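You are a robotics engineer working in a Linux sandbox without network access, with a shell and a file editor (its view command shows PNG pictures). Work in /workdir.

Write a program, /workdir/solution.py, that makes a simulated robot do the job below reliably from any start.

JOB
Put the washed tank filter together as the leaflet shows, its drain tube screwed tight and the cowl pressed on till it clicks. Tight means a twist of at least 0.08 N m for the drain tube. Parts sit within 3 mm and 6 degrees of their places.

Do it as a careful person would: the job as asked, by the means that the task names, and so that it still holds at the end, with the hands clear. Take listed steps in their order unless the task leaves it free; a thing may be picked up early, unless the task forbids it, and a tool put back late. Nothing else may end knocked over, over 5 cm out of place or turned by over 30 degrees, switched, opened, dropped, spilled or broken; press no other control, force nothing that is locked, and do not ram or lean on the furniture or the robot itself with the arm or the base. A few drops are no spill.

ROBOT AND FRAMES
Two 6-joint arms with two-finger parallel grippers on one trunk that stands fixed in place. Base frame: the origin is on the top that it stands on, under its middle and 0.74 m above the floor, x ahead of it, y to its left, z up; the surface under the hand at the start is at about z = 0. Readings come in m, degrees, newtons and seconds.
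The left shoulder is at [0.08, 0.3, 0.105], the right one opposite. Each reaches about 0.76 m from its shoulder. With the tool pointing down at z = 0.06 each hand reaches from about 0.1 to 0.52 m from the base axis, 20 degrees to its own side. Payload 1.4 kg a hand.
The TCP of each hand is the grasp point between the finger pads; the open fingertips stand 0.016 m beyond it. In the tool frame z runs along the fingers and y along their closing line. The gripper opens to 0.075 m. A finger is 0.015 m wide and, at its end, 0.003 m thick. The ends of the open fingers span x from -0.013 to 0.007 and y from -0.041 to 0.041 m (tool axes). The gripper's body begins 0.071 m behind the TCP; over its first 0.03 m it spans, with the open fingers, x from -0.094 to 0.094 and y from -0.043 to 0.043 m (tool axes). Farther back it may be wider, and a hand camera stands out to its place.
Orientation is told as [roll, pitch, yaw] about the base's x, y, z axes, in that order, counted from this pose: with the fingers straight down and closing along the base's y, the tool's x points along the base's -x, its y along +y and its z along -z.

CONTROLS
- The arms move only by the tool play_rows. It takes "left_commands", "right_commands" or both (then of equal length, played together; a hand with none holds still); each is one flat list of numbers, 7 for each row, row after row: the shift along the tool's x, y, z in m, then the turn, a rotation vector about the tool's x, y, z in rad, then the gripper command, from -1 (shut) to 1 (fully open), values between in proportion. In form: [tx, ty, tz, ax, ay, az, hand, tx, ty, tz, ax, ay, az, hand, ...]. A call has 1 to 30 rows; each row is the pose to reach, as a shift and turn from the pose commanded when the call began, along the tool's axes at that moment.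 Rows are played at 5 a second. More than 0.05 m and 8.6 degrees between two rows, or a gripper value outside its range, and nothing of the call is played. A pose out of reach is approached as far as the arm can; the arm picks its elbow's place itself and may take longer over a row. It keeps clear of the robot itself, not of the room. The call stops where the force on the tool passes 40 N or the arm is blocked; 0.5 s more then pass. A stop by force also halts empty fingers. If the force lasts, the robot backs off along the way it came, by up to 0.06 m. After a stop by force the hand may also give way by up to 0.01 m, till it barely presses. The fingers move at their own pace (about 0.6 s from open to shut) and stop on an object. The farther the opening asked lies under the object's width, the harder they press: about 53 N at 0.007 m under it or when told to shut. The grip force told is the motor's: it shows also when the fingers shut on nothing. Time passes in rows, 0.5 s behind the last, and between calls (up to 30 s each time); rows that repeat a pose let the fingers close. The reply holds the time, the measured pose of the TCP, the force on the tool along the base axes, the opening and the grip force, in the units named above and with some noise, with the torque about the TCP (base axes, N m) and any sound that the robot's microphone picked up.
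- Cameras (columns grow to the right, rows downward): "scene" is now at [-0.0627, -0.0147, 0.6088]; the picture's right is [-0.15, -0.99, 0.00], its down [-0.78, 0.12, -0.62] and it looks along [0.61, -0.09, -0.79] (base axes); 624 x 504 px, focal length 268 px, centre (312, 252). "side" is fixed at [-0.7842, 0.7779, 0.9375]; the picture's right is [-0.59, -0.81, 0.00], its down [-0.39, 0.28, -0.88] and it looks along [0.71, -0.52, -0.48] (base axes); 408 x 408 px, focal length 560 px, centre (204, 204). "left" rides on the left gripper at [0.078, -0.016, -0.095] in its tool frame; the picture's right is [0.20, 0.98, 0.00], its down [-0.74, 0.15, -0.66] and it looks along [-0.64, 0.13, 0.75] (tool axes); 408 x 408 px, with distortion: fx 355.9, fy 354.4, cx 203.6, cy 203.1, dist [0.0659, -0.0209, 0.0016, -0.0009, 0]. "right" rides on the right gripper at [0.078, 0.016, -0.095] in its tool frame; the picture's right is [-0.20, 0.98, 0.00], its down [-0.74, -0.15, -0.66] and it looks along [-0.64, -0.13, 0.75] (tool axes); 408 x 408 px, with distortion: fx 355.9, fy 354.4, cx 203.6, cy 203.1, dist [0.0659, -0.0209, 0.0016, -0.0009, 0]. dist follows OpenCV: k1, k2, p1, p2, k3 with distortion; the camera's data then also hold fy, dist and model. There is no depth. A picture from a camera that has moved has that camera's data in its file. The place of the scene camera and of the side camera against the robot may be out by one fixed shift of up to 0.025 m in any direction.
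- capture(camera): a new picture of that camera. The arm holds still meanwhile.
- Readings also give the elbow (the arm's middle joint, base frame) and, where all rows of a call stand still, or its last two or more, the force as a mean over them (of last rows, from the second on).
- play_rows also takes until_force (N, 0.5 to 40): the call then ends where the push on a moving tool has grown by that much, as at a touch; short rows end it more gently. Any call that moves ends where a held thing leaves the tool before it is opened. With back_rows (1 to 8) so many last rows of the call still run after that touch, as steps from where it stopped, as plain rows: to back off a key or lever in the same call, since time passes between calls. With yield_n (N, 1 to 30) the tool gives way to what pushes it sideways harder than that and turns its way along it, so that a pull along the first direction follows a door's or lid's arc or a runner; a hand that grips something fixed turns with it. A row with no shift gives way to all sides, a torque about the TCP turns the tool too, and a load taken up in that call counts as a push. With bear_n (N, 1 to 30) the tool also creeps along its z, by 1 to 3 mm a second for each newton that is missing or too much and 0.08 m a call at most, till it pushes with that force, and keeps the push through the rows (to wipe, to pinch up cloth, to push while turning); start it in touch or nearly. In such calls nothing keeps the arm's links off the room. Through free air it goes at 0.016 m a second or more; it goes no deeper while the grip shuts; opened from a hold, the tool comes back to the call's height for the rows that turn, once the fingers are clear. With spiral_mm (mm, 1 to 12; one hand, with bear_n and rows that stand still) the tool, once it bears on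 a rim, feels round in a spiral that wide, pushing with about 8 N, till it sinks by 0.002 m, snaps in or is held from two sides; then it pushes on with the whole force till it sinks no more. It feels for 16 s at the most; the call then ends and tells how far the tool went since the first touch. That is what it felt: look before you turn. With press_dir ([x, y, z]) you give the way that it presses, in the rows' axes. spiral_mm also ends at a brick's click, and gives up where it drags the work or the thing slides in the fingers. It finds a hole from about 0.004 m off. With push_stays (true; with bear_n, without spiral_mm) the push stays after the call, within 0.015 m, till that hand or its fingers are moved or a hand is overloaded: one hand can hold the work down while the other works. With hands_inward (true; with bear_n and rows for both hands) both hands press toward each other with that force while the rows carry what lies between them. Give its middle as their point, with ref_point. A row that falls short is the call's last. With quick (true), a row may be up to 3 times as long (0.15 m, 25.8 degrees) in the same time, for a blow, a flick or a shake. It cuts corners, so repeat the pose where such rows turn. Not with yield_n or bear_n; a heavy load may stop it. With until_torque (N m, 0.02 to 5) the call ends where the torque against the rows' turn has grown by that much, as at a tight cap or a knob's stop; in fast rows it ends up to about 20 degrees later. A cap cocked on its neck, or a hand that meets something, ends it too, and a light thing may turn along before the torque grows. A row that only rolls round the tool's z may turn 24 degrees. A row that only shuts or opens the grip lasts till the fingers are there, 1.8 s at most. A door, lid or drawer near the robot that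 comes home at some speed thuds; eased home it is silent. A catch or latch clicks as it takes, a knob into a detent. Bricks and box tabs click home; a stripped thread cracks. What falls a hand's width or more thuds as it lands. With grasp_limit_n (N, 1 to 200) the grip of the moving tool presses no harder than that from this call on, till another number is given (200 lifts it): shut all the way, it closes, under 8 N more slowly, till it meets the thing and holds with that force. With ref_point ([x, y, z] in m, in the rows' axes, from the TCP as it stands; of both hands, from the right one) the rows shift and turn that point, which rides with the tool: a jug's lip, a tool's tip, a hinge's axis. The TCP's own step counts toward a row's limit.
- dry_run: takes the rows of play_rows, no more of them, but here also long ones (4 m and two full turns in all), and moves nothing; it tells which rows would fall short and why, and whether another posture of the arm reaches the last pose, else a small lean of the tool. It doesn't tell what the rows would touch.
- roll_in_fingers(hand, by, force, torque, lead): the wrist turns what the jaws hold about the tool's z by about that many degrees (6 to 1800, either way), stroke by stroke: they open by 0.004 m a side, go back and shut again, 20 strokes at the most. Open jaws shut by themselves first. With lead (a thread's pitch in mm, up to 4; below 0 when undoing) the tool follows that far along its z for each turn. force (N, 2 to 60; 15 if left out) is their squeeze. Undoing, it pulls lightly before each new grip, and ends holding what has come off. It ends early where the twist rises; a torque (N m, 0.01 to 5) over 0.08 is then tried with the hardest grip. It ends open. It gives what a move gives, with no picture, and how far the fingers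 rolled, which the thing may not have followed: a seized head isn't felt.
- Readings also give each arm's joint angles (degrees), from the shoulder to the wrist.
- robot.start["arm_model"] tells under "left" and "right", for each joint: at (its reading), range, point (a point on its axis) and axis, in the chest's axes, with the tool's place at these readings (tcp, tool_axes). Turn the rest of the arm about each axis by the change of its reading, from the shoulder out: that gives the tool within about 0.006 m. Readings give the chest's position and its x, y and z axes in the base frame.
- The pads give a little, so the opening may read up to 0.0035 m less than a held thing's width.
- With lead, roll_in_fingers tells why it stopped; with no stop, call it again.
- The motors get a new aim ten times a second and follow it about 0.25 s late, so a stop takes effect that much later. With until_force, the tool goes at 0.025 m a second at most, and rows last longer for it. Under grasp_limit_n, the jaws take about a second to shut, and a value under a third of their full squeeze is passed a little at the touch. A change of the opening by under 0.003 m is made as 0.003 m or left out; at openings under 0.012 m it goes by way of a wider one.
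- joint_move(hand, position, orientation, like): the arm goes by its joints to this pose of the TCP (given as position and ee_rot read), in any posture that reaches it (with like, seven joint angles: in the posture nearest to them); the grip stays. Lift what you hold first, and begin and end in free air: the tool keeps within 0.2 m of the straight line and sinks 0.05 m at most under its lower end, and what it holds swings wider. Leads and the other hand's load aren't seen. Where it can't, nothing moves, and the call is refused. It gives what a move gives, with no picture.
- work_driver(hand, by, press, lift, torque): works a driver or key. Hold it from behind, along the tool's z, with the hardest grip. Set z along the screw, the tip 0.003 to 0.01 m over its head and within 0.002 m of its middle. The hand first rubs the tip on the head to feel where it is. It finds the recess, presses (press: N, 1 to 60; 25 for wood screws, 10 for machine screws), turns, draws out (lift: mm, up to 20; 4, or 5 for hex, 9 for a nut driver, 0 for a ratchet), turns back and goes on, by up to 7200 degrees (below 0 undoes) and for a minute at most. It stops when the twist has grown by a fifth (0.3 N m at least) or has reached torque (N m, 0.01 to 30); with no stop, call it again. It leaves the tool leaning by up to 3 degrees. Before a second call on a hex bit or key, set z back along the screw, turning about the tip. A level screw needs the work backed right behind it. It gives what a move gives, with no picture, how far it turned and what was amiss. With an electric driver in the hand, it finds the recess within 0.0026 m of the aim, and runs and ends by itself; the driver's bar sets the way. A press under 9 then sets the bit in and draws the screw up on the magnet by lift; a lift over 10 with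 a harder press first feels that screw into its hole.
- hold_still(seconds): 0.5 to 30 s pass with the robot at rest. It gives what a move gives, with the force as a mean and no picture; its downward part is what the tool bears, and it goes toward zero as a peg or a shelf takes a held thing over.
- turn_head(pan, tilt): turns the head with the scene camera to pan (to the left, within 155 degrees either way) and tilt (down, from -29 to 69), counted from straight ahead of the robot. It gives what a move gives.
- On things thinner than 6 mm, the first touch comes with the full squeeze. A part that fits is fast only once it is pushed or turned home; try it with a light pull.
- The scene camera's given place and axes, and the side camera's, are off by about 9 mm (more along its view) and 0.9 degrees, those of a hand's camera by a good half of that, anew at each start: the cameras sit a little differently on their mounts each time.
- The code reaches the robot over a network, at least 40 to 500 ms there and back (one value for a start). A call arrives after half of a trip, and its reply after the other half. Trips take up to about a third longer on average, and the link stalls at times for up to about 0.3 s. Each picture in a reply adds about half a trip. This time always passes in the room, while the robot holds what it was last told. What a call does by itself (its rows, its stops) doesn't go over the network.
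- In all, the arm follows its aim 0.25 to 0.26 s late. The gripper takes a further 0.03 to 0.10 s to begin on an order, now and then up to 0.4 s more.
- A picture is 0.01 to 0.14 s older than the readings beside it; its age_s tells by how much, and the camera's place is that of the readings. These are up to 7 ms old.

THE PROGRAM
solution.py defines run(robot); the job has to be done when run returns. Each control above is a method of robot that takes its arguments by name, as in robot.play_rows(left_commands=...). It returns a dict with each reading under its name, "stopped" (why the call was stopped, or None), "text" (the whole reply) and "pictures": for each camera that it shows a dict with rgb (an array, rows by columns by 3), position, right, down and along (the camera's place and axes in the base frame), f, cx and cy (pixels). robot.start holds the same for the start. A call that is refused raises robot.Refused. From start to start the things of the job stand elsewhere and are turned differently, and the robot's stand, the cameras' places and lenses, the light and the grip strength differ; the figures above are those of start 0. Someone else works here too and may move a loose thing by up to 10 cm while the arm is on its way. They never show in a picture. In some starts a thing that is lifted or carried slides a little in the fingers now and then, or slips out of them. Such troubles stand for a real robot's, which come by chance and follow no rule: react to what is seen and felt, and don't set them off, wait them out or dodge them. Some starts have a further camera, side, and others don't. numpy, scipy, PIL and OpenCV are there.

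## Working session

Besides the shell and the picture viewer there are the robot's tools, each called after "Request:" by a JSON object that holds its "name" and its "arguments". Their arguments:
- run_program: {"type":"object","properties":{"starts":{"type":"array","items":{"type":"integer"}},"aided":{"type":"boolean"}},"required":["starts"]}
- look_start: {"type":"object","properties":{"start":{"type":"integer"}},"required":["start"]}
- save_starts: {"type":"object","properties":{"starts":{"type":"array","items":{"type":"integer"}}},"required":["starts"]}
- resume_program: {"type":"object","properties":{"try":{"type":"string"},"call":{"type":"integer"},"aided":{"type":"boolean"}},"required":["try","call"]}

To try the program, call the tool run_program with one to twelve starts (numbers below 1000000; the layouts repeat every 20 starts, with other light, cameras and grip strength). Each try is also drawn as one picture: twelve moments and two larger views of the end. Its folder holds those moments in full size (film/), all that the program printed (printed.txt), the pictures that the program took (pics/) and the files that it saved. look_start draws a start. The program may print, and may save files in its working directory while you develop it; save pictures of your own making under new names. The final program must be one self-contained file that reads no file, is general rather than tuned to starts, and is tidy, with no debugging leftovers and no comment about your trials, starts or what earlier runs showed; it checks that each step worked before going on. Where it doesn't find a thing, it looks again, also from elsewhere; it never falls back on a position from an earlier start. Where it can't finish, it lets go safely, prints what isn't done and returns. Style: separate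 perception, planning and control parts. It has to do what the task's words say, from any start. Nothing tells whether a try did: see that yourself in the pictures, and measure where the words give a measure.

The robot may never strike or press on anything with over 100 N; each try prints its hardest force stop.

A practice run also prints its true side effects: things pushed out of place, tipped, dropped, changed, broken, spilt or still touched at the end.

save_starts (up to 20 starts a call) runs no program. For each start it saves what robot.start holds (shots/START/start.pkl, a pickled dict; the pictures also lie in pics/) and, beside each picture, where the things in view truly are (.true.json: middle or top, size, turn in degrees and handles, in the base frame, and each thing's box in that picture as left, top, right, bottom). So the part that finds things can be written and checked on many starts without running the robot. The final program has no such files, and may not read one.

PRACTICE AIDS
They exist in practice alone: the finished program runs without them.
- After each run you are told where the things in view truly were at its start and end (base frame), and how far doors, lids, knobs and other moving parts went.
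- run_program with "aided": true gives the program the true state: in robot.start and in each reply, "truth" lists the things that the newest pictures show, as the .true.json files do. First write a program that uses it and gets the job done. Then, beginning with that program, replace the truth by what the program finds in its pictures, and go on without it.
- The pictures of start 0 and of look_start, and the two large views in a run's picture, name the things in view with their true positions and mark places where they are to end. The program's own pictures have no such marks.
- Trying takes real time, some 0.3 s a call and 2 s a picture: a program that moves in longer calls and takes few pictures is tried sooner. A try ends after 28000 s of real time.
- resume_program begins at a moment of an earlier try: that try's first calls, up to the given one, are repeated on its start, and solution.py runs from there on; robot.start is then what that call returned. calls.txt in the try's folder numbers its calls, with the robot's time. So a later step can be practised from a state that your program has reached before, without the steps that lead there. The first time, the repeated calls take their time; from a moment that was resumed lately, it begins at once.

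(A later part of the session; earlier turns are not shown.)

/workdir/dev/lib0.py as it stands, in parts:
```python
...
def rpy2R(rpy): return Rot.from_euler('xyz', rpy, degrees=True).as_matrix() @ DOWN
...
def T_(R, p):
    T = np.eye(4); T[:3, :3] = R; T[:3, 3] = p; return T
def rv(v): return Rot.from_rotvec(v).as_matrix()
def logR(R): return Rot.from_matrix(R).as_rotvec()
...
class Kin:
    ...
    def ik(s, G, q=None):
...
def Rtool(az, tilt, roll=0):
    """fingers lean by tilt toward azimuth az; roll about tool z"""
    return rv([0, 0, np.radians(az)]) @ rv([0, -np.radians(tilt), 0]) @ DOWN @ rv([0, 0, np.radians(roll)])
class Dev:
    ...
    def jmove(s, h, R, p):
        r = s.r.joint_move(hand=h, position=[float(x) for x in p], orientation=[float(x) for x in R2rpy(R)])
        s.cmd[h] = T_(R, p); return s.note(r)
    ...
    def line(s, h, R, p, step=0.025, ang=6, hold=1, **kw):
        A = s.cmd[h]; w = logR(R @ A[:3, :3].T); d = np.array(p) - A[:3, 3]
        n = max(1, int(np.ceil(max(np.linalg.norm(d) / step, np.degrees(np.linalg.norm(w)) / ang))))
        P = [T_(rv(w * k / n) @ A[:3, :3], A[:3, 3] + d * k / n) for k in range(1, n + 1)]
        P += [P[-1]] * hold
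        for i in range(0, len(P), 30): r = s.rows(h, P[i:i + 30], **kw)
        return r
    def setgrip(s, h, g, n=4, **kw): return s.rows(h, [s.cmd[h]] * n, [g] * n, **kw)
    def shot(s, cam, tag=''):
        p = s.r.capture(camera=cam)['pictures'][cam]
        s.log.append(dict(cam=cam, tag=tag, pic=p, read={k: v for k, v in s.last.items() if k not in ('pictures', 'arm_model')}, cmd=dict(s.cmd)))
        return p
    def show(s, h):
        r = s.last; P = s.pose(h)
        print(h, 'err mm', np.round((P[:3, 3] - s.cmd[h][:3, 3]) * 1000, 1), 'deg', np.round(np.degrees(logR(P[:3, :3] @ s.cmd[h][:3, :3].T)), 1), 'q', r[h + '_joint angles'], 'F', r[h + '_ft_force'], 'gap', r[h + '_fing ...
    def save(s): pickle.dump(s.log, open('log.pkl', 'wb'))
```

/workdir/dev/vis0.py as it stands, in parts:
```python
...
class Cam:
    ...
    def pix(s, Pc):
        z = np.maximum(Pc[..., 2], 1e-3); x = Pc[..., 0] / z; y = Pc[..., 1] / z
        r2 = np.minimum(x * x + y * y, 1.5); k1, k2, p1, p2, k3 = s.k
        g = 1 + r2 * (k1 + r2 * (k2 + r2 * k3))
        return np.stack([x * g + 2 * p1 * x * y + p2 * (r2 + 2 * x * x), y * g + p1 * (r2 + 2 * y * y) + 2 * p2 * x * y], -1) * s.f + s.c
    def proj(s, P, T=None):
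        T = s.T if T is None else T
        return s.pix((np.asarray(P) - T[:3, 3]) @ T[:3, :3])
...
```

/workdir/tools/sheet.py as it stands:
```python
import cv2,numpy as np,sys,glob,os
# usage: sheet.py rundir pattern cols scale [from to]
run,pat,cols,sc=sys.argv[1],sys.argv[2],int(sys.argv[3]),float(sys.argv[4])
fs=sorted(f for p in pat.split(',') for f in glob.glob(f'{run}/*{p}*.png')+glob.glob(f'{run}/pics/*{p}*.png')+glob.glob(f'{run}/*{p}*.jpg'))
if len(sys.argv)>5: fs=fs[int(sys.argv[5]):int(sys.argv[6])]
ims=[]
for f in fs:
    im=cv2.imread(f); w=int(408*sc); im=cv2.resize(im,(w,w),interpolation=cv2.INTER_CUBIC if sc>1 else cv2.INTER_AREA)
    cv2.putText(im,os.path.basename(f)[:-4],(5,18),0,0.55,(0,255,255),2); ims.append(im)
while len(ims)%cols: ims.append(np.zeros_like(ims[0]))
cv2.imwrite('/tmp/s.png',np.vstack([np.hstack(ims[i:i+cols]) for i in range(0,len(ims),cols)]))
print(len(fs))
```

View /tmp/s.png

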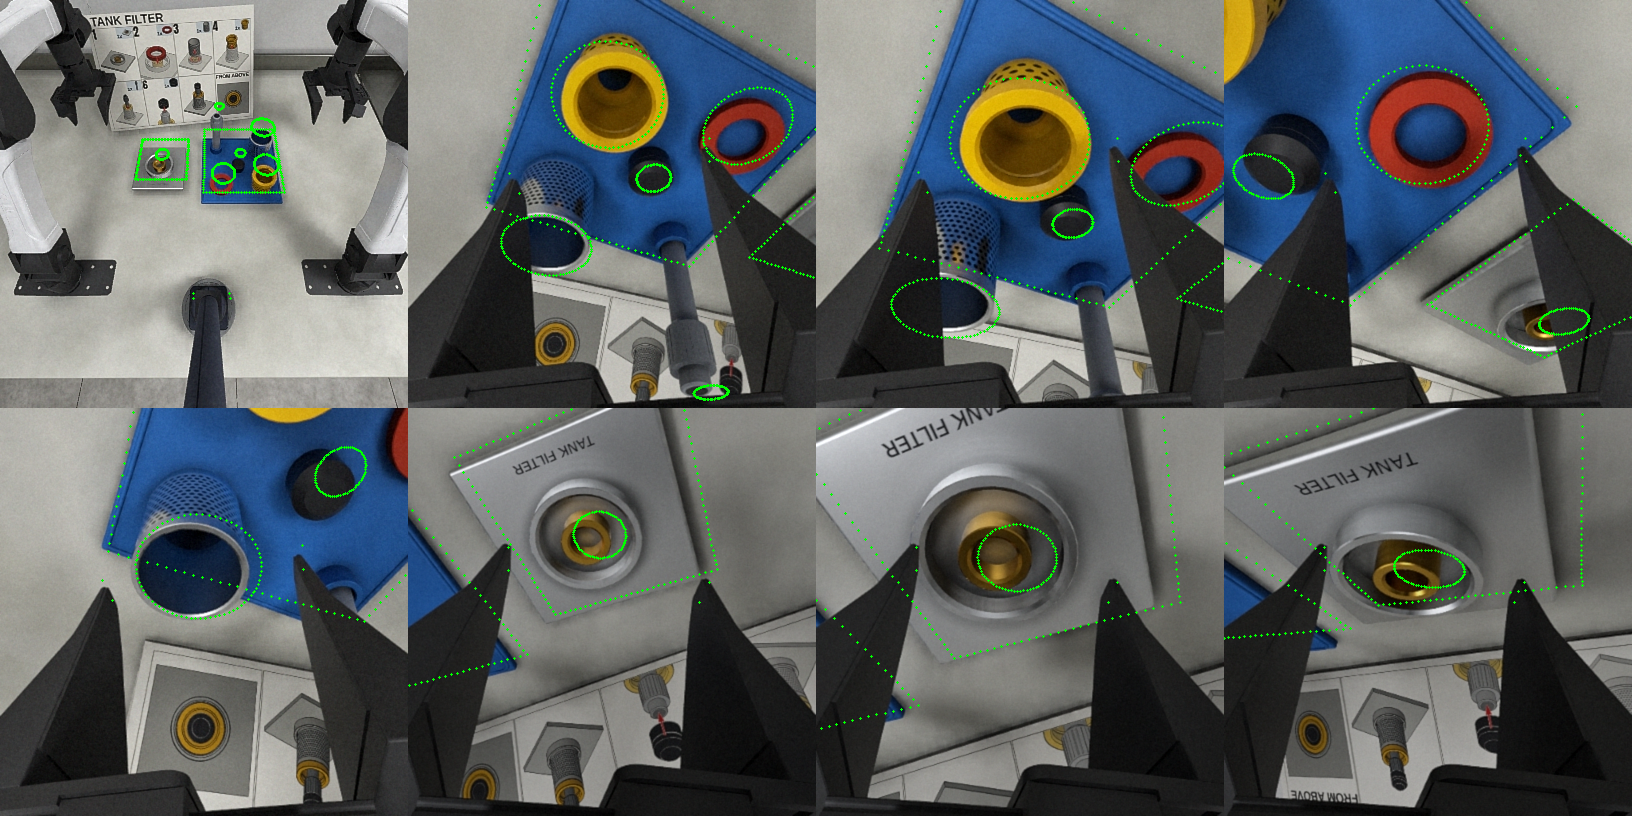

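```bash
cd /workdir; cat > dev/vis1.py <<'E'
from vis0 import *
from scipy.ndimage import map_coordinates
def inv(T): return T_(T[:3, :3].T, -T[:3, :3].T @ T[:3, 3])
def app(T, P): return P @ T[:3, :3].T + T[:3, 3]
class Turned:
    def __init__(s, prof, hue=None, skip=(), noflank=()):
        s.p = np.array(prof, float) * 1e-3; s.hue = hue; s.skip = skip; s.noflank = noflank
    def hit(s, C, D):
        """smallest t>0 with C+tD on the surface"""
        best = np.full(len(D), np.inf); a2 = D[:, 0] ** 2 + D[:, 1] ** 2; b2 = D[:, :2] @ C[:2]; c2 = C[:2] @ C[:2]
        for (r1, z1), (r2, z2) in zip(s.p, np.roll(s.p, -1, 0)):
            if r1 == r2 == 0: continue
            if abs(z2 - z1) < 1e-6:
                t = (z1 - C[2]) / D[:, 2]; rr = a2 * t * t + 2 * b2 * t + c2
                best = np.where((t > 0) & (t < best) & (rr >= min(r1, r2) ** 2) & (rr <= max(r1, r2) ** 2), t, best); continue
            k = (r2 - r1) / (z2 - z1); m = r1 + k * (C[2] - z1)
            A = a2 - (k * D[:, 2]) ** 2; B = b2 - m * k * D[:, 2]; disc = B * B - A * (c2 - m * m)
            sq_ = np.sqrt(np.maximum(disc, 0))
            for t in ((-B - sq_) / A, (-B + sq_) / A):
                z = C[2] + t * D[:, 2]
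                best = np.where((disc > 0) & (t > 0) & (t < best) & (z >= min(z1, z2)) & (z <= max(z1, z2)), t, best)
        return best
    def edges(s, C, step):
        """points, tangents, outward normals, silhouette flag, id"""
        out = []; p = s.p; d = np.roll(p, -1, 0) - p; ln = np.linalg.norm(d, axis=1); n = np.c_[d[:, 1], -d[:, 0]] / ln[:, None]
        rho = np.hypot(*C[:2]); phi = np.arctan2(C[1], C[0])
        for i, (r, z) in enumerate(p):
            if r > 0 and i not in s.skip:
                a = np.linspace(0, 2 * np.pi, max(12, int(2 * np.pi * r / step)), endpoint=False); e = np.c_[np.cos(a), np.sin(a), 0 * a]
                P = e * r + [0, 0, z]; n1 = e * n[i - 1, 0] + [0, 0, n[i - 1, 1]]; n2 = e * n[i, 0] + [0, 0, n[i, 1]]
                f1 = ((C - P) * n1).sum(1) > 0; f2 = ((C - P) * n2).sum(1) > 0
                convex = d[i - 1, 0] * d[i, 1] - d[i - 1, 1] * d[i, 0] > 0
                keep = (f1 | f2) if convex else (f1 & f2)
                N = n1 + n2; N /= np.linalg.norm(N, axis=1)[:, None]
                out.append(np.c_[P, -e[:, 1], e[:, 0], 0 * a, N, f1 != f2, np.full(len(a), i)][keep])
            if abs(n[i, 0]) > 0.3 and n[i, 0] > 0 and r > 0 and i not in s.noflank:
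                c = (n[i, 0] * r - n[i, 1] * (C[2] - z)) / (n[i, 0] * rho + 1e-9); m = int(ln[i] / step)
                if abs(c) < 1 and m:
                    for a in (phi + np.arccos(c), phi - np.arccos(c)):
                        e = np.array([np.cos(a), np.sin(a), 0]); q = p[i] + d[i] * ((np.arange(m) + .5) / m)[:, None]
                        out.append(np.c_[q[:, :1] * e + q[:, 1:] * [0, 0, 1], np.tile(np.r_[(d[i, 0] * e + [0, 0, d[i, 1]]) / ln[i], e * n[i, 0] + [0, 0, n[i, 1]], 1, 100 + i], (m, 1))])
        return np.vstack(out)
class Slab:
    def __init__(s, half, top, hue=None): s.h = half * 1e-3; s.t = top * 1e-3; s.hue = hue
    def hit(s, C, D):
        a = (np.array([-s.h, -s.h, 0]) - C) / D; b = (np.array([s.h, s.h, s.t]) - C) / D
        t0 = np.minimum(a, b).max(1); t1 = np.maximum(a, b).min(1)
        return np.where((t0 < t1) & (t0 > 0), t0, np.inf)
    def edges(s, C, step):
        out = []; u = np.arange(-s.h + .004, s.h - .004, step * 1.5)[:, None]
        for n in np.array([[1, 0, 0], [0, 1, 0], [-1, 0, 0], [0, -1, 0.]]):
            t = np.cross([0, 0, 1], n); front = C @ n > s.h
            for z, up, i in ((s.t, 1, 0), (0, -1, 1)):
                if up < 0 and not front: continue
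                out.append(np.c_[n * s.h + u * t + [0, 0, z], np.tile(np.r_[t, (n + [0, 0, up]) * .707, (up < 0) or not front, i], (len(u), 1))])
        return np.vstack(out)
SH = dict(
    seal=Turned([(17, 0), (29, 0), (29, 10), (17, 10)], 'red'),
    basket=Turned([(11, 0), (22, 0), (23, 43), (29, 43), (29, 51), (22, 51), (20, 49), (20, 4), (11, 4)], 'yellow', skip=(0, 2, 7, 8)),
    mesh=Turned([(17, 0), (29, 0), (29, 70), (25.5, 70), (25.5, 3), (17, 3)], None, skip=(0, 4, 5)),
    tube=Turned([(0, 0), (10, 0), (10, 96), (15, 101), (15, 128), (10, 128), (10, 138), (0, 138)], 'grey', skip=(2, 5)),
    cowl=Turned([(0, 0), (17, 0), (17, 21), (12, 26), (0, 26)], 'dark'),
    boss=Turned([(10, 8), (16, 8), (16, 28), (11.5, 28), (10, 26.5)], 'yellow'),
    wall=Turned([(30.5, 8), (35, 8), (35, 26), (32, 26), (30.5, 24.5)], None),
    holder=Turned([(11, 8), (15, 8), (15, 28), (11, 28)], None, skip=(0, 1)),
    plate=Slab(65, 8), board=Slab(100, 8, 'blue'))
HUE = dict(red=[1, -.6, -.4], yellow=[.5, .5, -1], blue=[-1, 0, 1], dark=[-.3, -.3, -.4])
def finger_mask(cam):
    g = cv2.GaussianBlur(cam.rgb, (0, 0), 1.5).astype(int)
    m = ((g.max(2) < 62) & (g.max(2) - g.min(2) < 22)).astype(np.uint8)
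    m = cv2.morphologyEx(m, cv2.MORPH_OPEN, np.ones((5, 5)))
    n, lab = cv2.connectedComponents(m); ids = set(lab[-3]) - {0}
    return cv2.dilate(np.isin(lab, list(ids)).astype(np.uint8), np.ones((7, 7)))
def samples(cam, T, bodies, mask=None, px=4):
    out = []
    for name, (sh, B) in bodies.items():
        C = app(inv(B), T[:3, 3]); E = sh.edges(C, px * np.linalg.norm(C) / cam.f[0])
        P = app(B, E[:, :3]); Pc = app(inv(T), P); uv = cam.pix(Pc); h, w = cam.rgb.shape[:2]
        ok = (Pc[:, 2] > .03) & (uv > 4).all(1) & (uv < [w - 5, h - 5]).all(1)
        E, P, uv = E[ok], P[ok], uv[ok]
        if mask is not None:
            ok = mask[uv[:, 1].astype(int), uv[:, 0].astype(int)] == 0; E, P, uv = E[ok], P[ok], uv[ok]
        if not len(E): continue
        Q = app(B, E[:, :3] + E[:, 6:9] * 1e-4); ok = np.ones(len(E), bool)
        for n2, (s2, B2) in bodies.items():
            I = inv(B2); c = app(I, T[:3, 3]); ok &= s2.hit(c, app(I, Q) - c) > 0.995
        E, P, uv = E[ok], P[ok], uv[ok]
        if not len(E): continue
        t = cam.proj(app(B, E[:, :3] + E[:, 3:6] * 1e-4), T) - uv; t /= np.linalg.norm(t, axis=1)[:, None]
        n = np.c_[t[:, 1], -t[:, 0]]; n *= np.sign(((cam.proj(app(B, E[:, :3] + E[:, 6:9] * 1e-4), T) - uv) * n).sum(1) + 1e-12)[:, None]
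        out.append(dict(name=name, sh=sh, E=E, P=P, uv=uv, n=n))
    return out
def profile(cam, uv, n, w):
    if not hasattr(cam, 'img'): cam.img = cv2.GaussianBlur(cam.rgb.astype(np.float32), (0, 0), 0.6)
    d = np.arange(-w - .5, w + .6, .5); t = np.c_[-n[:, 1], n[:, 0]]; acc = 0
    for k in (-1.5, 0, 1.5):
        X = (uv[:, None] + n[:, None] * d[None, :, None] + t[:, None] * k).astype(np.float32)
        acc = acc + cv2.remap(cam.img, X[..., 0], X[..., 1], cv2.INTER_CUBIC, borderMode=cv2.BORDER_REPLICATE) / 3
    return d[1:-1], acc[:, 2:] - acc[:, :-2]
def measure(cam, S, w, hue_only=False):
    d, G = profile(cam, S['uv'], S['n'], w); sc = np.linalg.norm(G, axis=2)
    hue = S['sh'].hue
    if hue_only:
        if hue not in ('red', 'yellow', 'blue'): return np.zeros(len(sc)), np.zeros(len(sc))
        sc = np.maximum(-G @ np.array(HUE[hue]), 0) * (S['E'][:, 9:10] > 0); lo = 10
    else: lo = 4
    pk = np.zeros_like(sc, bool); pk[:, 1:-1] = (sc[:, 1:-1] >= sc[:, :-2]) & (sc[:, 1:-1] > sc[:, 2:]) & (sc[:, 1:-1] > lo)
    val = np.where(pk, np.sqrt(sc) * np.exp(-.5 * (d / (0.6 * w)) ** 2), 0); i = np.clip(val.argmax(1), 1, len(d) - 2); k = np.arange(len(i))
    a, b, c = sc[k, i - 1], sc[k, i], sc[k, i + 1]
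    return d[i] + .25 * (a - c) / np.minimum(a - 2 * b + c, -1e-6), (val.max(1) > 0) * np.minimum(b / 15, 1)
def expT(x): return T_(rv(x[3:]), x[:3])
def fit_cam(cam, T, bodies, mask, sched=((30, 1), (20, 1), (12, 1), (8, 1), (5, 1), (4, 0), (3, 0), (2.5, 0), (2, 0), (2, 0)), prior=(0.02, 0.06)):
    T0 = T.copy()
    for w, ho in sched:
        SS = samples(cam, T, bodies, mask); M = [measure(cam, S, w, ho) for S in SS]
        P = np.vstack([S['P'] for S in SS]); n = np.vstack([S['n'] for S in SS]); wt = np.concatenate([m[1] for m in M])
        tg = (np.vstack([S['uv'] for S in SS]) * n).sum(1) + np.concatenate([m[0] for m in M])
        for it in range(4):
            f = lambda T: (cam.proj(P, T) * n).sum(1) - tg
            r = f(T); J = np.array([(f(T @ expT(e * 1e-6)) - r) / 1e-6 for e in np.eye(6)]).T
            sg = w / 4; W = wt / (1 + (r / sg) ** 2) / (sg * 3) ** 2
            D = inv(T0) @ T; x = np.r_[D[:3, 3], logR(D[:3, :3])]; L = np.diag(np.repeat(prior, 3) ** -2.)
            T = T @ expT(-np.linalg.solve(J.T @ (J * W[:, None]) + L, J.T @ (W * r) + L @ x))
    return T, SS, M
def draw(cam, SS, M=None, k=2):
    im = cv2.resize(cam.rgb[:, :, ::-1], None, fx=k, fy=k, interpolation=cv2.INTER_CUBIC)
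    for j, S in enumerate(SS):
        for i, (u, v) in enumerate(S['uv']):
            col = (0, 255, 0) if M is None or (M[j][1][i] > 0 and abs(M[j][0][i]) < 1) else (255, 0, 255)
            cv2.circle(im, (int(((u + .5) * k - .5) * 16), int(((v + .5) * k - .5) * 16)), 14, col, -1, cv2.LINE_AA, 4)
    return im
def at(x, y, z=0): return T_(np.eye(3), [x, y, z])
def world5():
    w = dict(seal=at(.273, -.03, .008), mesh=at(.375, -.132, .008), basket=at(.273, -.132, .008), tube=at(.383, -.018, .008), cowl=at(.325, -.075, .008),
             boss=at(.325, .13), wall=at(.325, .13), plate=at(.325, .13), board=at(.325, -.08), holder=at(.383, -.018))
    return {k: (SH[k], v) for k, v in w.items()}
E
cat > /tmp/t.py <<'E'
import sys; sys.path.insert(0,'dev')
from vis1 import *
np.seterr(all='ignore')
L=pickle.load(open('runs/005_start5/log.pkl','rb'))
ims=[];W=world5()
for i,l in enumerate(L):
    if l['cam'] not in('left','right'): continue
    c=Cam(l['pic']); t=time.time()
    T,SS,M=fit_cam(c,c.T,W,finger_mask(c))
    l['T']=T
    print(i,np.round((T[:3,3]-c.T[:3,3])*1e3,1),np.round(np.degrees(logR(T[:3,:3]@c.T[:3,:3].T)),2),round(time.time()-t,2))
    if i in (2,3,6,18,20,23): ims.append(draw(c,SS,M,1.6))
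pickle.dump(L,open('/tmp/L.pkl','wb'))
cv2.imwrite('/tmp/s.png',np.vstack([np.hstack(ims[:3]),np.hstack(ims[3:])]))
E
python3 /tmp/t.py
```

```text
1 [ -4.  -10.6   6.9] [-1.08  0.14  3.62] 0.25
2 [-1.7 -9.7  8.6] [-0.5   0.28  3.67] 0.24
3 [-1.4 -9.4  9.6] [-0.45  0.81  3.87] 0.2
4 [ 0.2 -7.5 10.5] [-0.03  0.68  3.4 ] 0.19
5 [ 1.  -9.8  9.8] [-0.97  0.3   3.55] 0.23
6 [ 0.8 -9.4  9.6] [-1.14  0.5   3.88] 0.21
7 [-3.5 -9.7  8.6] [-0.45  0.27  5.48] 0.21
8 [-4.4 -6.6  9.2] [-0.34  0.47  5.62] 0.17
9 [ -7.3 -11.8   5.5] [-1.57 -0.14  5.24] 0.18
11 [ -7.7 -11.4   5.7] [-1.57 -0.14  5.21] 0.17
12 [ -7.3 -11.9   5.4] [-1.54 -0.12  5.22] 0.17
13 [ -7.5 -12.2   5.6] [-1.55 -0.15  5.24] 0.18
14 [ -7.5 -12.1   5.5] [-1.53 -0.15  5.29] 0.19
15 [ -7.9 -12.    5.5] [-1.56 -0.2   5.26] 0.18
16 [ 5.9 -2.3 10.8] [ 3.79  2.62 -0.03] 0.14
17 [10.6  4.5 15.5] [ 2.92  4.63 -1.23] 0.15
18 [-9.3 10.2 13.3] [ 0.92 -0.97  0.79] 0.15
19 [-3.   8.2 -6.4] [ 0.48 -2.   -0.73] 0.15
20 [-0.2  8.7  4.9] [ 3.19  2.07 -0.32] 0.15
21 [-1.7 -4.7  5.9] [4.26 2.46 2.24] 0.16
22 [-12.   11.9   7.1] [3.18 2.22 1.8 ] 0.16
23 [ -0.2   4.3 -11. ] [ 2.38  1.03 -0.18] 0.16
```

View /tmp/s.png

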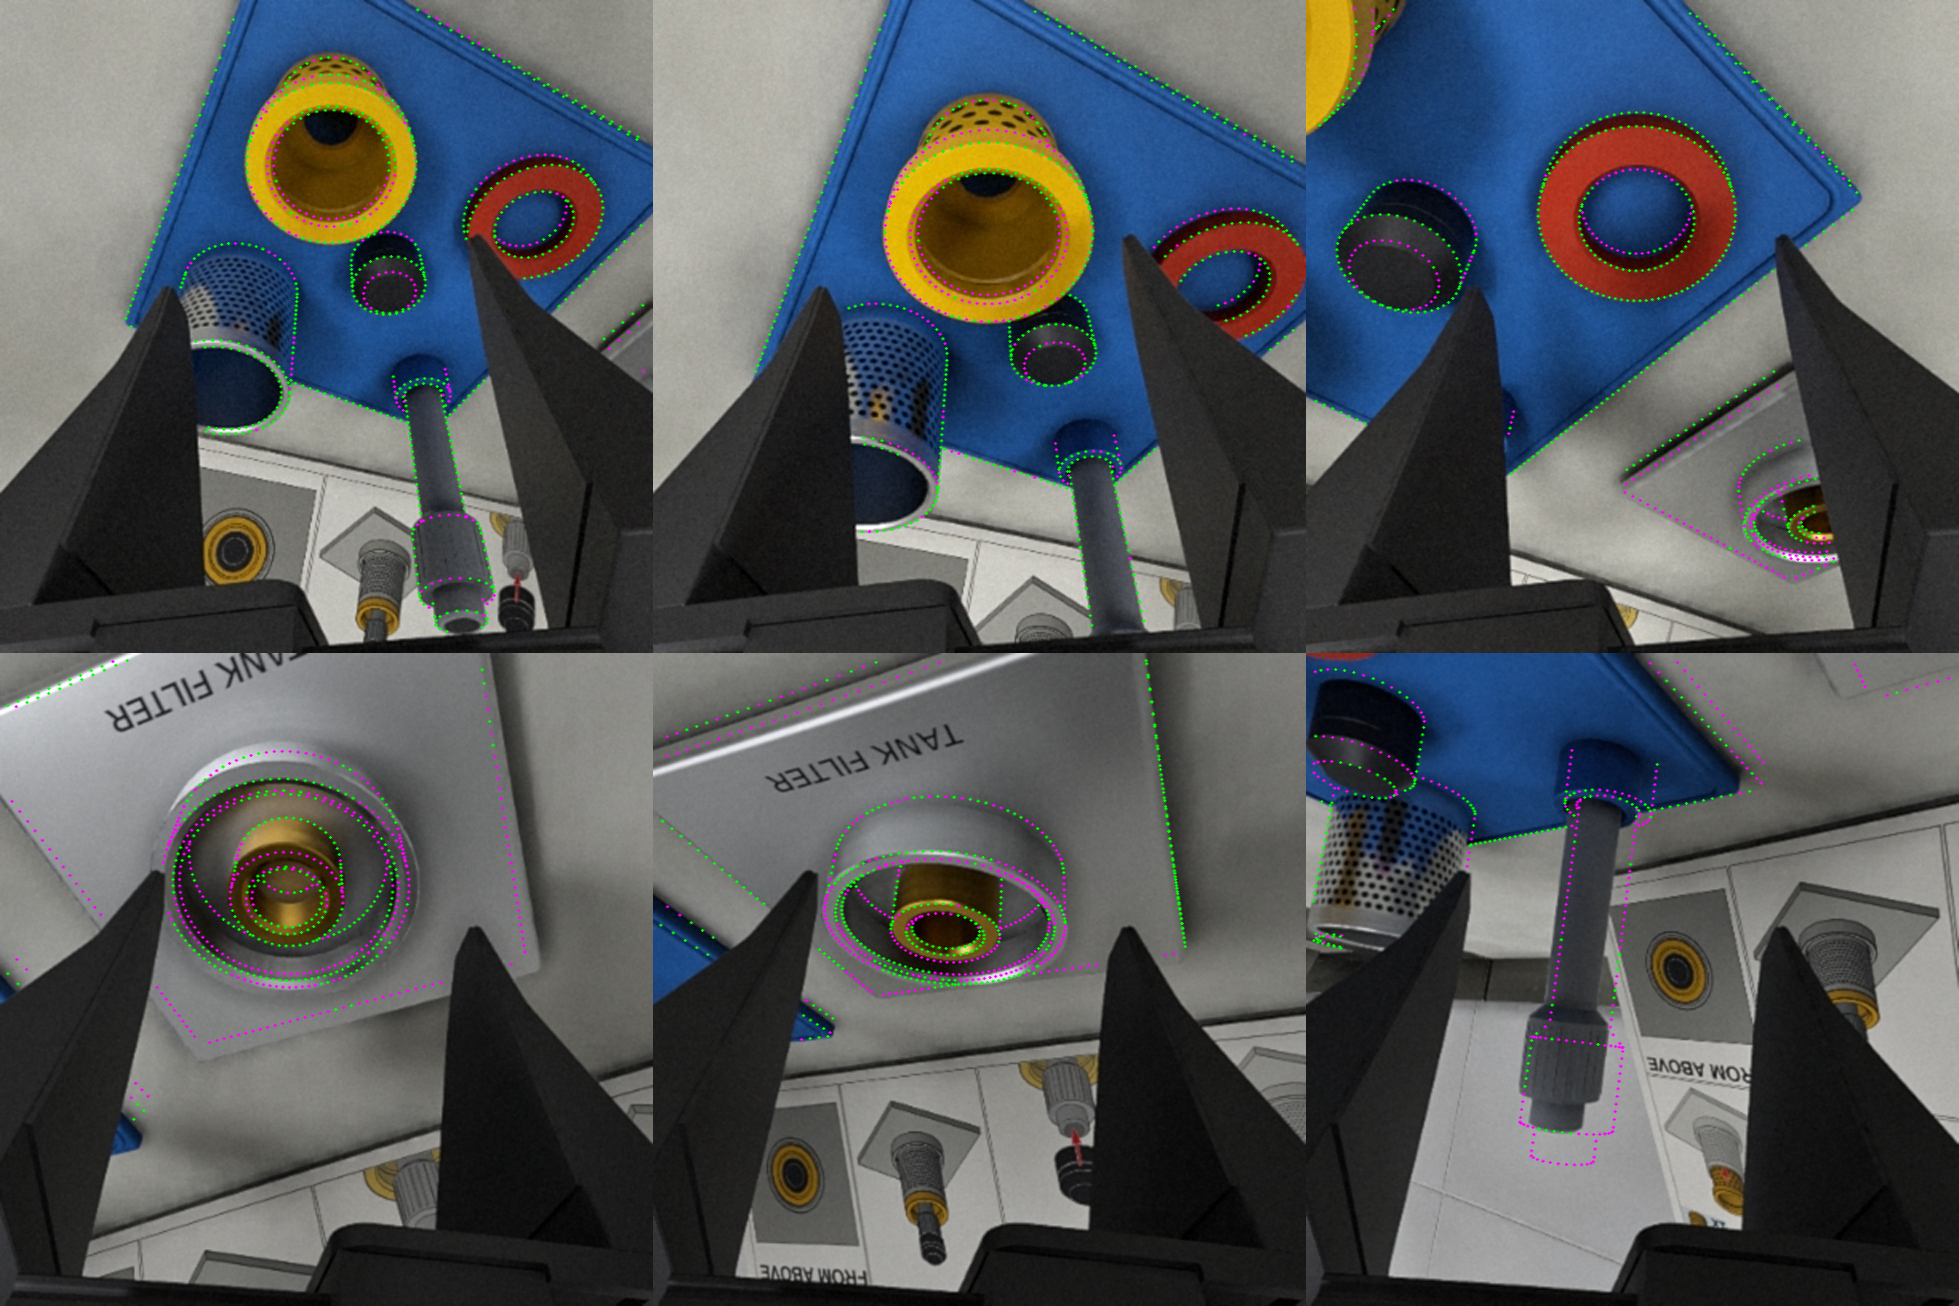

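```bash
cd /workdir; cat > dev/e2.py <<'E'
def run(robot):
    d = Dev(robot)
    R, L = 'right', 'left'
    K = {h: Kin(robot.start, h) for h in (R, L)}
    robot.turn_head(pan=0, tilt=40)
    d.jmove(R, Rtool(20, 30), (0.30, -0.25, 0.25))
    for roll in (0, 90, -90):
        d.jmove(R, Rtool(70, 100, roll), (0.17, 0.06, 0.42)); d.show(R); d.shot('scene', 'grip')
    d.setgrip(R, -1); d.shot('scene', 'grip'); d.setgrip(R, 1)
    d.jmove(R, Rtool(20, 30), (0.30, -0.25, 0.25))
    rng = np.random.default_rng(0)
    for h, by in ((R, -0.3), (L, 0.3)):
        if h == L:
            d.jmove(R, Rtool(0, 20), (0.3, -0.33, 0.2)); d.jmove(L, Rtool(-10, 20), (0.30, 0.27, 0.2))
        n = 0
        while n < 45:
            p = np.array([rng.uniform(.22, .32), rng.uniform(-.16, -0.02) if h == R else rng.uniform(-0.02, .16), rng.uniform(.09, .17)])
            az = np.degrees(np.arctan2(p[1] - by, p[0] - .06)) + rng.uniform(-15, 15)
            Rt = Rtool(az, rng.uniform(-5, 22), rng.uniform(-40, 40))
            if np.hypot(*(p[:2] - .044 * Rt[:2, 0] - [.383, -.018])) < .12: continue
            q, m = K[h].ik(T_(Rt, p))
            if m < 3: continue
            d.line(h, Rt, p, hold=2); d.shot(h, 'cal'); n += 1
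    d.save()
E
cat dev/lib0.py dev/e2.py > solution.py
```

```text
(no output)
```

Request:
{"name": "run_program", "arguments": {"starts": [5]}}

```text
start 5: the program ran to its end; ended at 234 s after 194 calls; force stops 0; side effects: none; picture: runs/006_start5/film.png
truly, at the start (base frame, m): sump seal middle [0.273, -0.03, 0.013], turned 90.0 degrees; mesh filter middle [0.375, -0.132, 0.043], turned 90.0 degrees; crumb basket middle [0.273, -0.132, 0.034], turned 90.0 degrees; drain tube middle [0.383, -0.018, 0.077], turned 90.0 degrees; tube cowl middle [0.325, -0.075, 0.021], turned 90.0 degrees; filter sump middle [0.325, 0.13, 0.014], turned -90.0 degrees; blue filter board middle [0.325, -0.08, 0.014], turned -90.0 degrees; leaflet middle [0.573, 0.089, 0.133], turned -83.0 degrees; amber water glass middle [0.348, -0.584, 0.041], turned 90.0 degrees; wash jet middle [0.326, 0.6, 0.023], turned 90.0 degrees; wash jet middle [0.264, 0.6, 0.023], turned 90.0 degrees; blue jet board middle [0.295, 0.63, 0.01], turned -90.0 degrees; wash jet middle [0.202, 0.6, 0.023], turned 90.0 degrees; wash jet middle [0.326, 0.66, 0.023], turned 90.0 degrees; green water glass middle [0.152, -0.584, 0.044], turned 90.0 degrees; drive jet middle [0.264, 0.66, 0.023], turned 90.0 degrees
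truly, at the end (base frame, m): 
right err mm [ 2.5 -0.2  0.4] deg [-0.2 -0.  -0.4] q [75.2, -28.1, 0.0, 112.2, -4.0, 95.5, -1.1] F [0.2, 3.0, 5.2] gap 0.0749 0.0
right err mm [ 0.   0.9 -0.1] deg [-0.5 -0.1 -0.3] q [63.7, -28.9, 0.0, 122.6, -13.4, 84.1, 90.7] F [0.3, 4.2, 1.4] gap 0.0749 0.1
right err mm [ 0.9 -0.4 -2. ] deg [-0.1  0.3  0. ] q [86.5, -27.3, 0.0, 122.6, -15.4, 106.3, -92.7] F [1.9, -4.6, -4.7] gap 0.0749 0.0
```

```bash
cd /workdir; cat > /tmp/t.py <<'E'
import sys; sys.path.insert(0,'dev')
from vis1 import *
L=pickle.load(open('runs/006_start5/log.pkl','rb'))
ims=[]
for l in L[:4]:
    c=Cam(l['pic']); T=T_(rpy2R(l['read']['right_ee_rot']),l['read']['right_position'])
    u,v=c.proj(app(T,np.array([0,0,-.07])))
    im=cv2.getRectSubPix(c.rgb[:,:,::-1].copy(),(260,260),(u,v)); im=(255*(im/255.)**0.55).astype(np.uint8)
    k=3; im=cv2.resize(im,None,fx=k,fy=k,interpolation=cv2.INTER_CUBIC)
    for P,col in (([0,0,0],(0,0,255)),([.02,0,0],(0,255,0)),([.078,.016,-.095],(255,0,0))):
        a=(c.proj(app(T,np.array(P)))-[u,v]+130)*k; cv2.circle(im,tuple(int(x) for x in a),4,col,-1)
    ims.append(im)
cv2.imwrite('/tmp/s.png',np.vstack([np.hstack(ims[:2]),np.hstack(ims[2:])]))
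E
python3 /tmp/t.py
```

```text
(no output)
```

View /tmp/s.png

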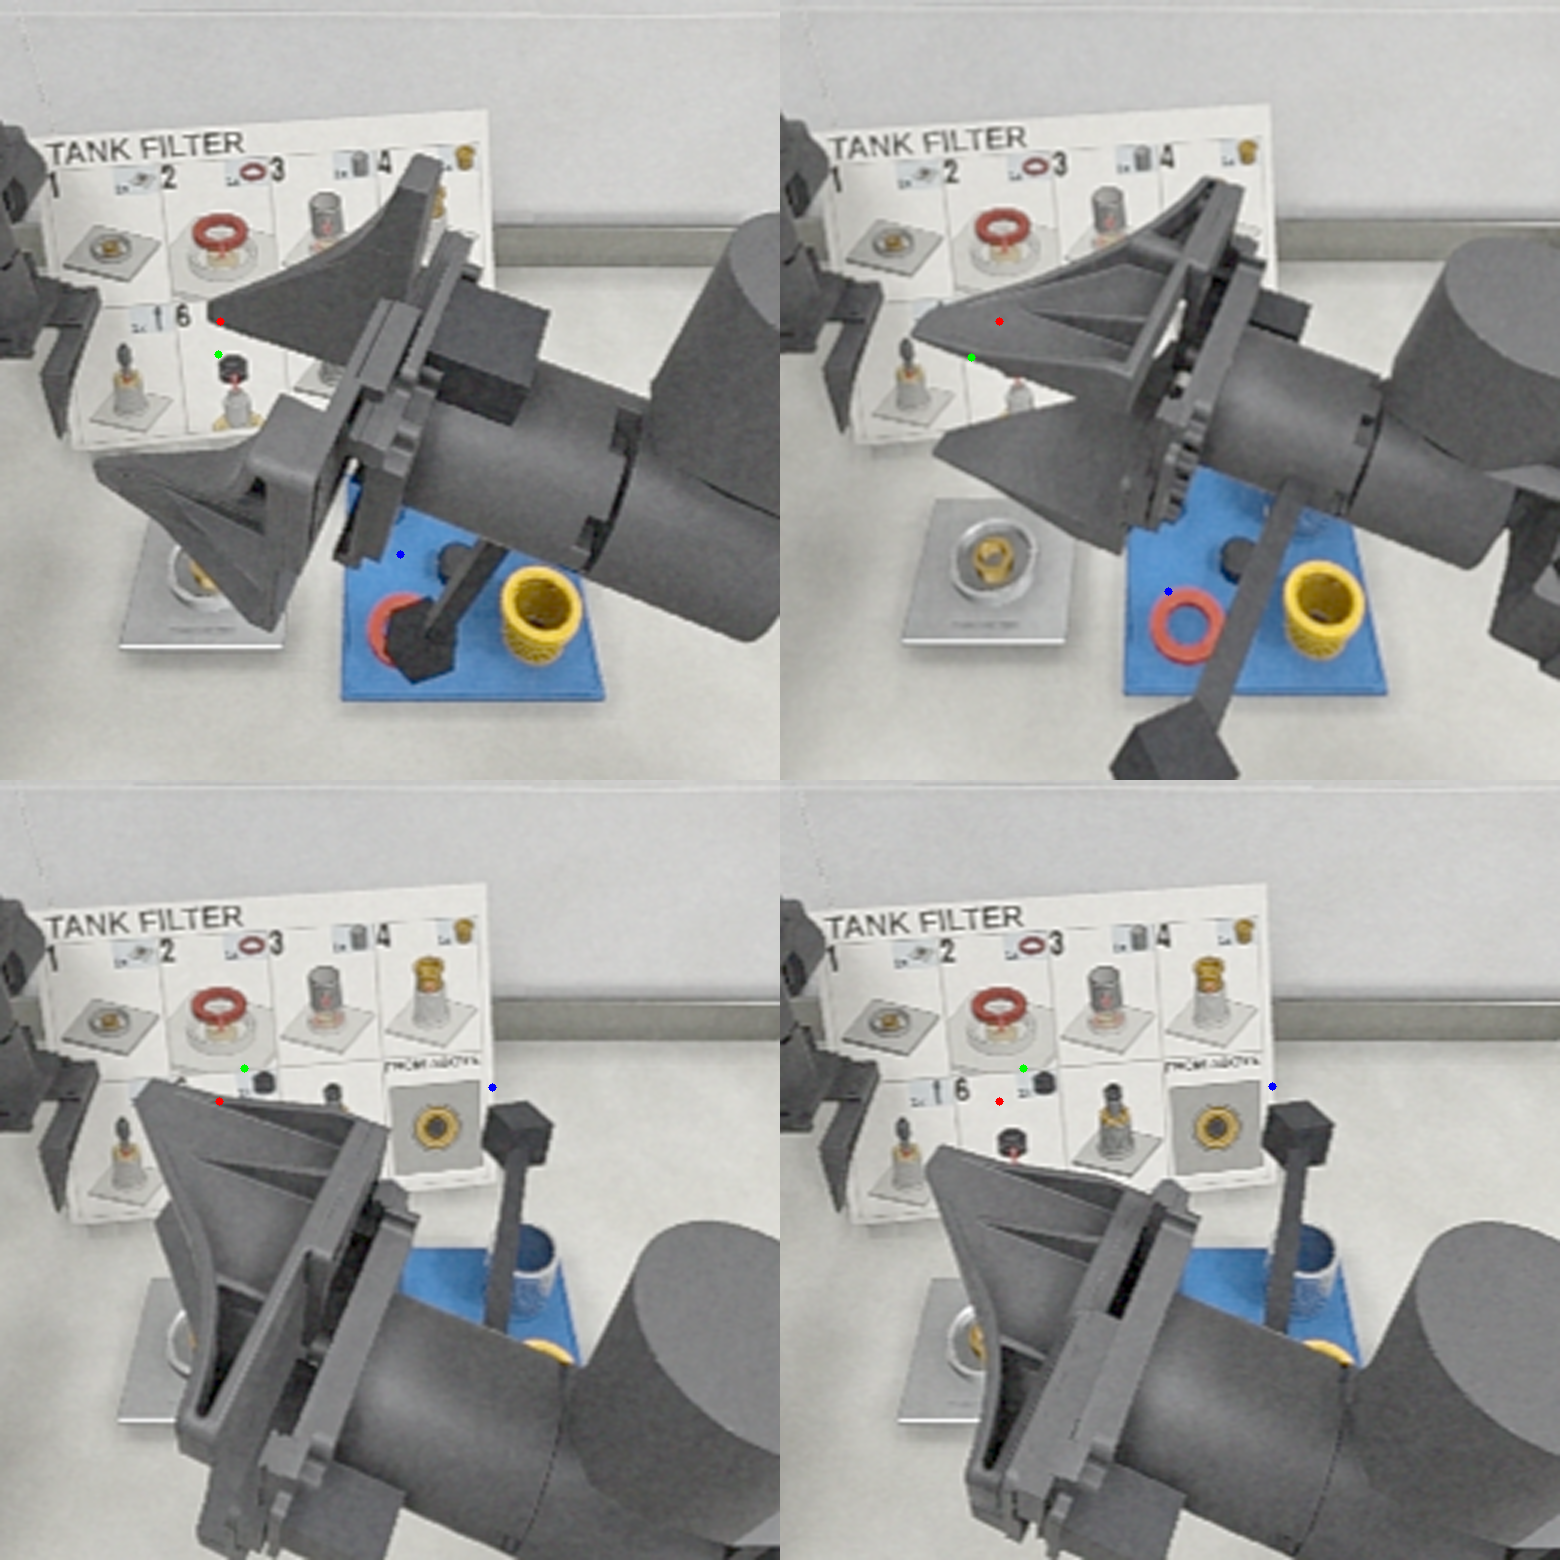

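```bash
cd /workdir
cat > /tmp/t.py <<'E'
import sys; sys.path.insert(0,'dev')
from vis1 import *
np.seterr(all='ignore')
L=[l for l in pickle.load(open('runs/006_start5/log.pkl','rb')) if l['tag']=='cal']
W=world5()
for k in ('wall','plate'): del W[k]
corr={'left':(np.array([-.002,.004,.004]),np.radians([3,2,0])),'right':(np.array([-.003,-.009,.008]),np.radians([-.7,.4,4.5]))}
for i,l in enumerate(L):
    c=Cam(l['pic']); dp,dr=corr[l['cam']]
    T,SS,M=fit_cam(c,T_(rv(dr)@c.T[:3,:3],c.T[:3,3]+dp),W,finger_mask(c))
    l['T']=T; good=np.concatenate([(m[1]>0)&(abs(m[0])<1) for m in M]); l['q']=(good.sum(),good.mean())
    print(i,l['cam'],np.round((T[:3,3]-c.T[:3,3])*1e3,1),np.round(np.degrees(logR(T[:3,:3]@c.T[:3,:3].T)),2),good.sum(),round(good.mean(),2)) if i%3==0 else 0
pickle.dump(L,open('/tmp/L.pkl','wb'))
E
python3 /tmp/t.py
```

```text
0 right [-9.3 -6.   3.7] [-1.64 -0.09  3.49] 510 0.68
3 right [ 5.9 -8.1  9.7] [-1.15  0.46  3.84] 466 0.75
6 right [  3.9 -12.1   8.2] [-1.91 -0.34  3.61] 391 0.8
9 right [  0.1 -10.1   8.4] [-1.41 -0.26  3.62] 558 0.77
12 right [-5.1 -8.4  6.7] [-1.1   0.1   3.86] 472 0.7
15 right [ 4.5 -9.6  7.4] [-1.09 -0.    3.79] 468 0.73
18 right [-4.3 -8.4  8. ] [-0.76  0.22  3.42] 529 0.71
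21 right [  3.1 -11.5   8.9] [-1.07 -0.01  3.69] 419 0.8
24 right [-5.1 -8.   7.6] [-0.54  0.06  3.81] 474 0.68
27 right [  0.2 -11.4   7.3] [-1.93 -0.17  3.28] 585 0.74
30 right [  0.2 -14.    6.6] [-1.36 -0.46  3.6 ] 399 0.78
33 right [-10.4  -7.4   3.7] [-1.57 -0.37  3.52] 419 0.76
36 right [ -1.9 -12.9   5.6] [-1.53 -0.38  3.8 ] 576 0.75
39 right [  1.8 -13.1   6.9] [-2.   -0.59  3.49] 301 0.77
42 right [  3.9 -11.4   9.2] [-0.73  0.75  3.56] 453 0.73
45 left [ 3.3  0.2 11. ] [4.44 2.93 0.04] 111 0.77
48 left [-4.3 -4.2 15.1] [4.91 1.18 0.87] 187 0.56
51 left [ 0.8  7.5 12.7] [ 2.55  2.27 -0.18] 251 0.75
54 left [-1.2  5.4  7.4] [ 2.92  2.08 -0.14] 182 0.84
57 left [ 2.3 12.7  8.2] [ 2.54  2.25 -0.51] 501 0.74
60 left [ 5.3 11.9  8.2] [ 2.54  2.05 -0.2 ] 473 0.78
63 left [ 3.  13.1  7.2] [ 2.47  2.19 -0.54] 447 0.76
66 left [ 3.4  8.5 12.5] [ 2.42  2.19 -0.02] 255 0.79
69 left [-0.1  9.   8.2] [ 2.59  2.18 -0.38] 268 0.73
72 left [-4.2  4.6  6.9] [ 2.97  1.91 -0.09] 192 0.85
75 left [ 5.9 14.6  8.2] [ 3.54  1.7  -0.34] 549 0.82
78 left [2.  9.5 8.7] [2.95 2.1  0.13] 229 0.71
81 left [ 6.7 11.3 10. ] [ 2.84  1.69 -0.2 ] 474 0.78
84 left [ 5.  12.   9.1] [ 3.36  1.76 -0.39] 496 0.77
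87 left [ 5.3 13.6  8.2] [ 3.32  1.51 -0.21] 490 0.79
```

```bash
cd /workdir; cat > tools/rz.py <<'E'
import sys; sys.path.insert(0,'dev')
from vis1 import *
def rzmap(cams, c, rs, zs, res=.25):
    """mean colour derivative across circles of radius r at height z"""
    R,Z=np.meshgrid(np.arange(*rs,res)*1e-3,np.arange(*zs,res)*1e-3); acc=np.zeros(R.shape); cnt=np.zeros(R.shape)
    for cam,T,mask in cams:
        im=cv2.GaussianBlur(cam.rgb.astype('f'),(0,0),.5); gx=cv2.Scharr(im,-1,1,0)/32; gy=cv2.Scharr(im,-1,0,1)/32
        for a in np.linspace(0,2*np.pi,48,endpoint=False):
            P=np.stack([c[0]+R*np.cos(a),c[1]+R*np.sin(a),Z],-1); uv=cam.proj(P,T).astype('f'); t=cam.proj(P+np.array([-np.sin(a),np.cos(a),0])*1e-4,T)-uv; t/=np.linalg.norm(t,axis=2)[...,None]
            X=cv2.remap(gx,uv[...,0],uv[...,1],cv2.INTER_LINEAR);Y=cv2.remap(gy,uv[...,0],uv[...,1],cv2.INTER_LINEAR)
            ok=cv2.remap(1-mask,uv[...,0],uv[...,1],cv2.INTER_NEAREST)
            gn=np.linalg.norm(X*t[...,1:]-Y*t[...,:1],axis=2); gt=np.linalg.norm(X*t[...,:1]+Y*t[...,1:],axis=2)
            acc+=ok*np.sqrt(np.maximum(gn-2*gt,0)); cnt+=ok
    m=acc/np.maximum(cnt,1)
    from scipy.ndimage import maximum_filter
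    pk=np.argwhere((m==maximum_filter(m,7))&(m>.4*m.max())); print(sorted([(round(float(R[i,j]*1e3),2),round(float(Z[i,j]*1e3),2),round(float(m[i,j]),2)) for i,j in pk],key=lambda x:-x[2])[:10])
    k=max(1,int(900/m.shape[0])); k=min(k,5)
    im=cv2.applyColorMap((m/m.max()*255).astype(np.uint8)[::-1],cv2.COLORMAP_TURBO); im=cv2.resize(im,None,fx=k,fy=k,interpolation=cv2.INTER_CUBIC)
    for r in range(int(np.ceil(rs[0]/5))*5,rs[1],5): x=int(((r-rs[0])/res+.5)*k); cv2.line(im,(x,0),(x,im.shape[0]),(255,255,255),1); cv2.putText(im,str(r),(x,15),0,.5,(255,255,255))
    for z in range(int(np.ceil(zs[0]/5))*5,zs[1],5): y=im.shape[0]-int(((z-zs[0])/res+.5)*k); cv2.line(im,(0,y),(im.shape[1],y),(255,255,255),1); cv2.putText(im,str(z),(0,y),0,.5,(255,255,255))
    return np.pad(im,((0,max(0,900-im.shape[0])),(0,8),(0,0)))[:900]
if __name__=='__main__':
    np.seterr(all='ignore')
    L=pickle.load(open('/tmp/L.pkl','rb'))
    def cams(h,n):
        out=[]
        for l in L:
            if l['cam']==h and l['q'][0]>n and l['q'][1]>.7: c=Cam(l['pic']); out.append((c,l['T'],finger_mask(c)))
        return out
    cl=cams('left',180); cr=cams('right',300)[:25]
    ims=[rzmap(cl,(.325,.13),(6,41),(0,36)),rzmap(cr,(.273,-.132),(8,33),(4,64)),rzmap(cr,(.375,-.132),(12,33),(60,84)),rzmap(cr,(.325,-.075),(5,22),(4,40))]
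    cv2.imwrite('/tmp/s.png',np.hstack(ims))
E
time python3 tools/rz.py
```

```text
[(32.25, 28.25, 4.64), (31.0, 25.5, 4.25), (15.75, 28.0, 3.98), (12.0, 28.25, 3.77), (10.75, 26.25, 3.64), (13.75, 31.0, 3.52), (33.75, 30.75, 3.45), (36.0, 27.75, 3.44), (26.75, 18.75, 2.95), (26.75, 15.5, 2.34)]
[(29.25, 59.0, 6.69), (20.75, 57.25, 5.96), (25.75, 63.75, 3.62), (22.5, 59.75, 3.37), (18.5, 52.25, 2.84), (29.0, 48.75, 2.8)]
[(25.5, 77.75, 8.45), (29.25, 78.0, 4.05)]
[(17.0, 28.5, 4.1), (11.0, 35.0, 2.45)]
real	0m12.032s
user	0m12.191s
sys	0m0.092s
```

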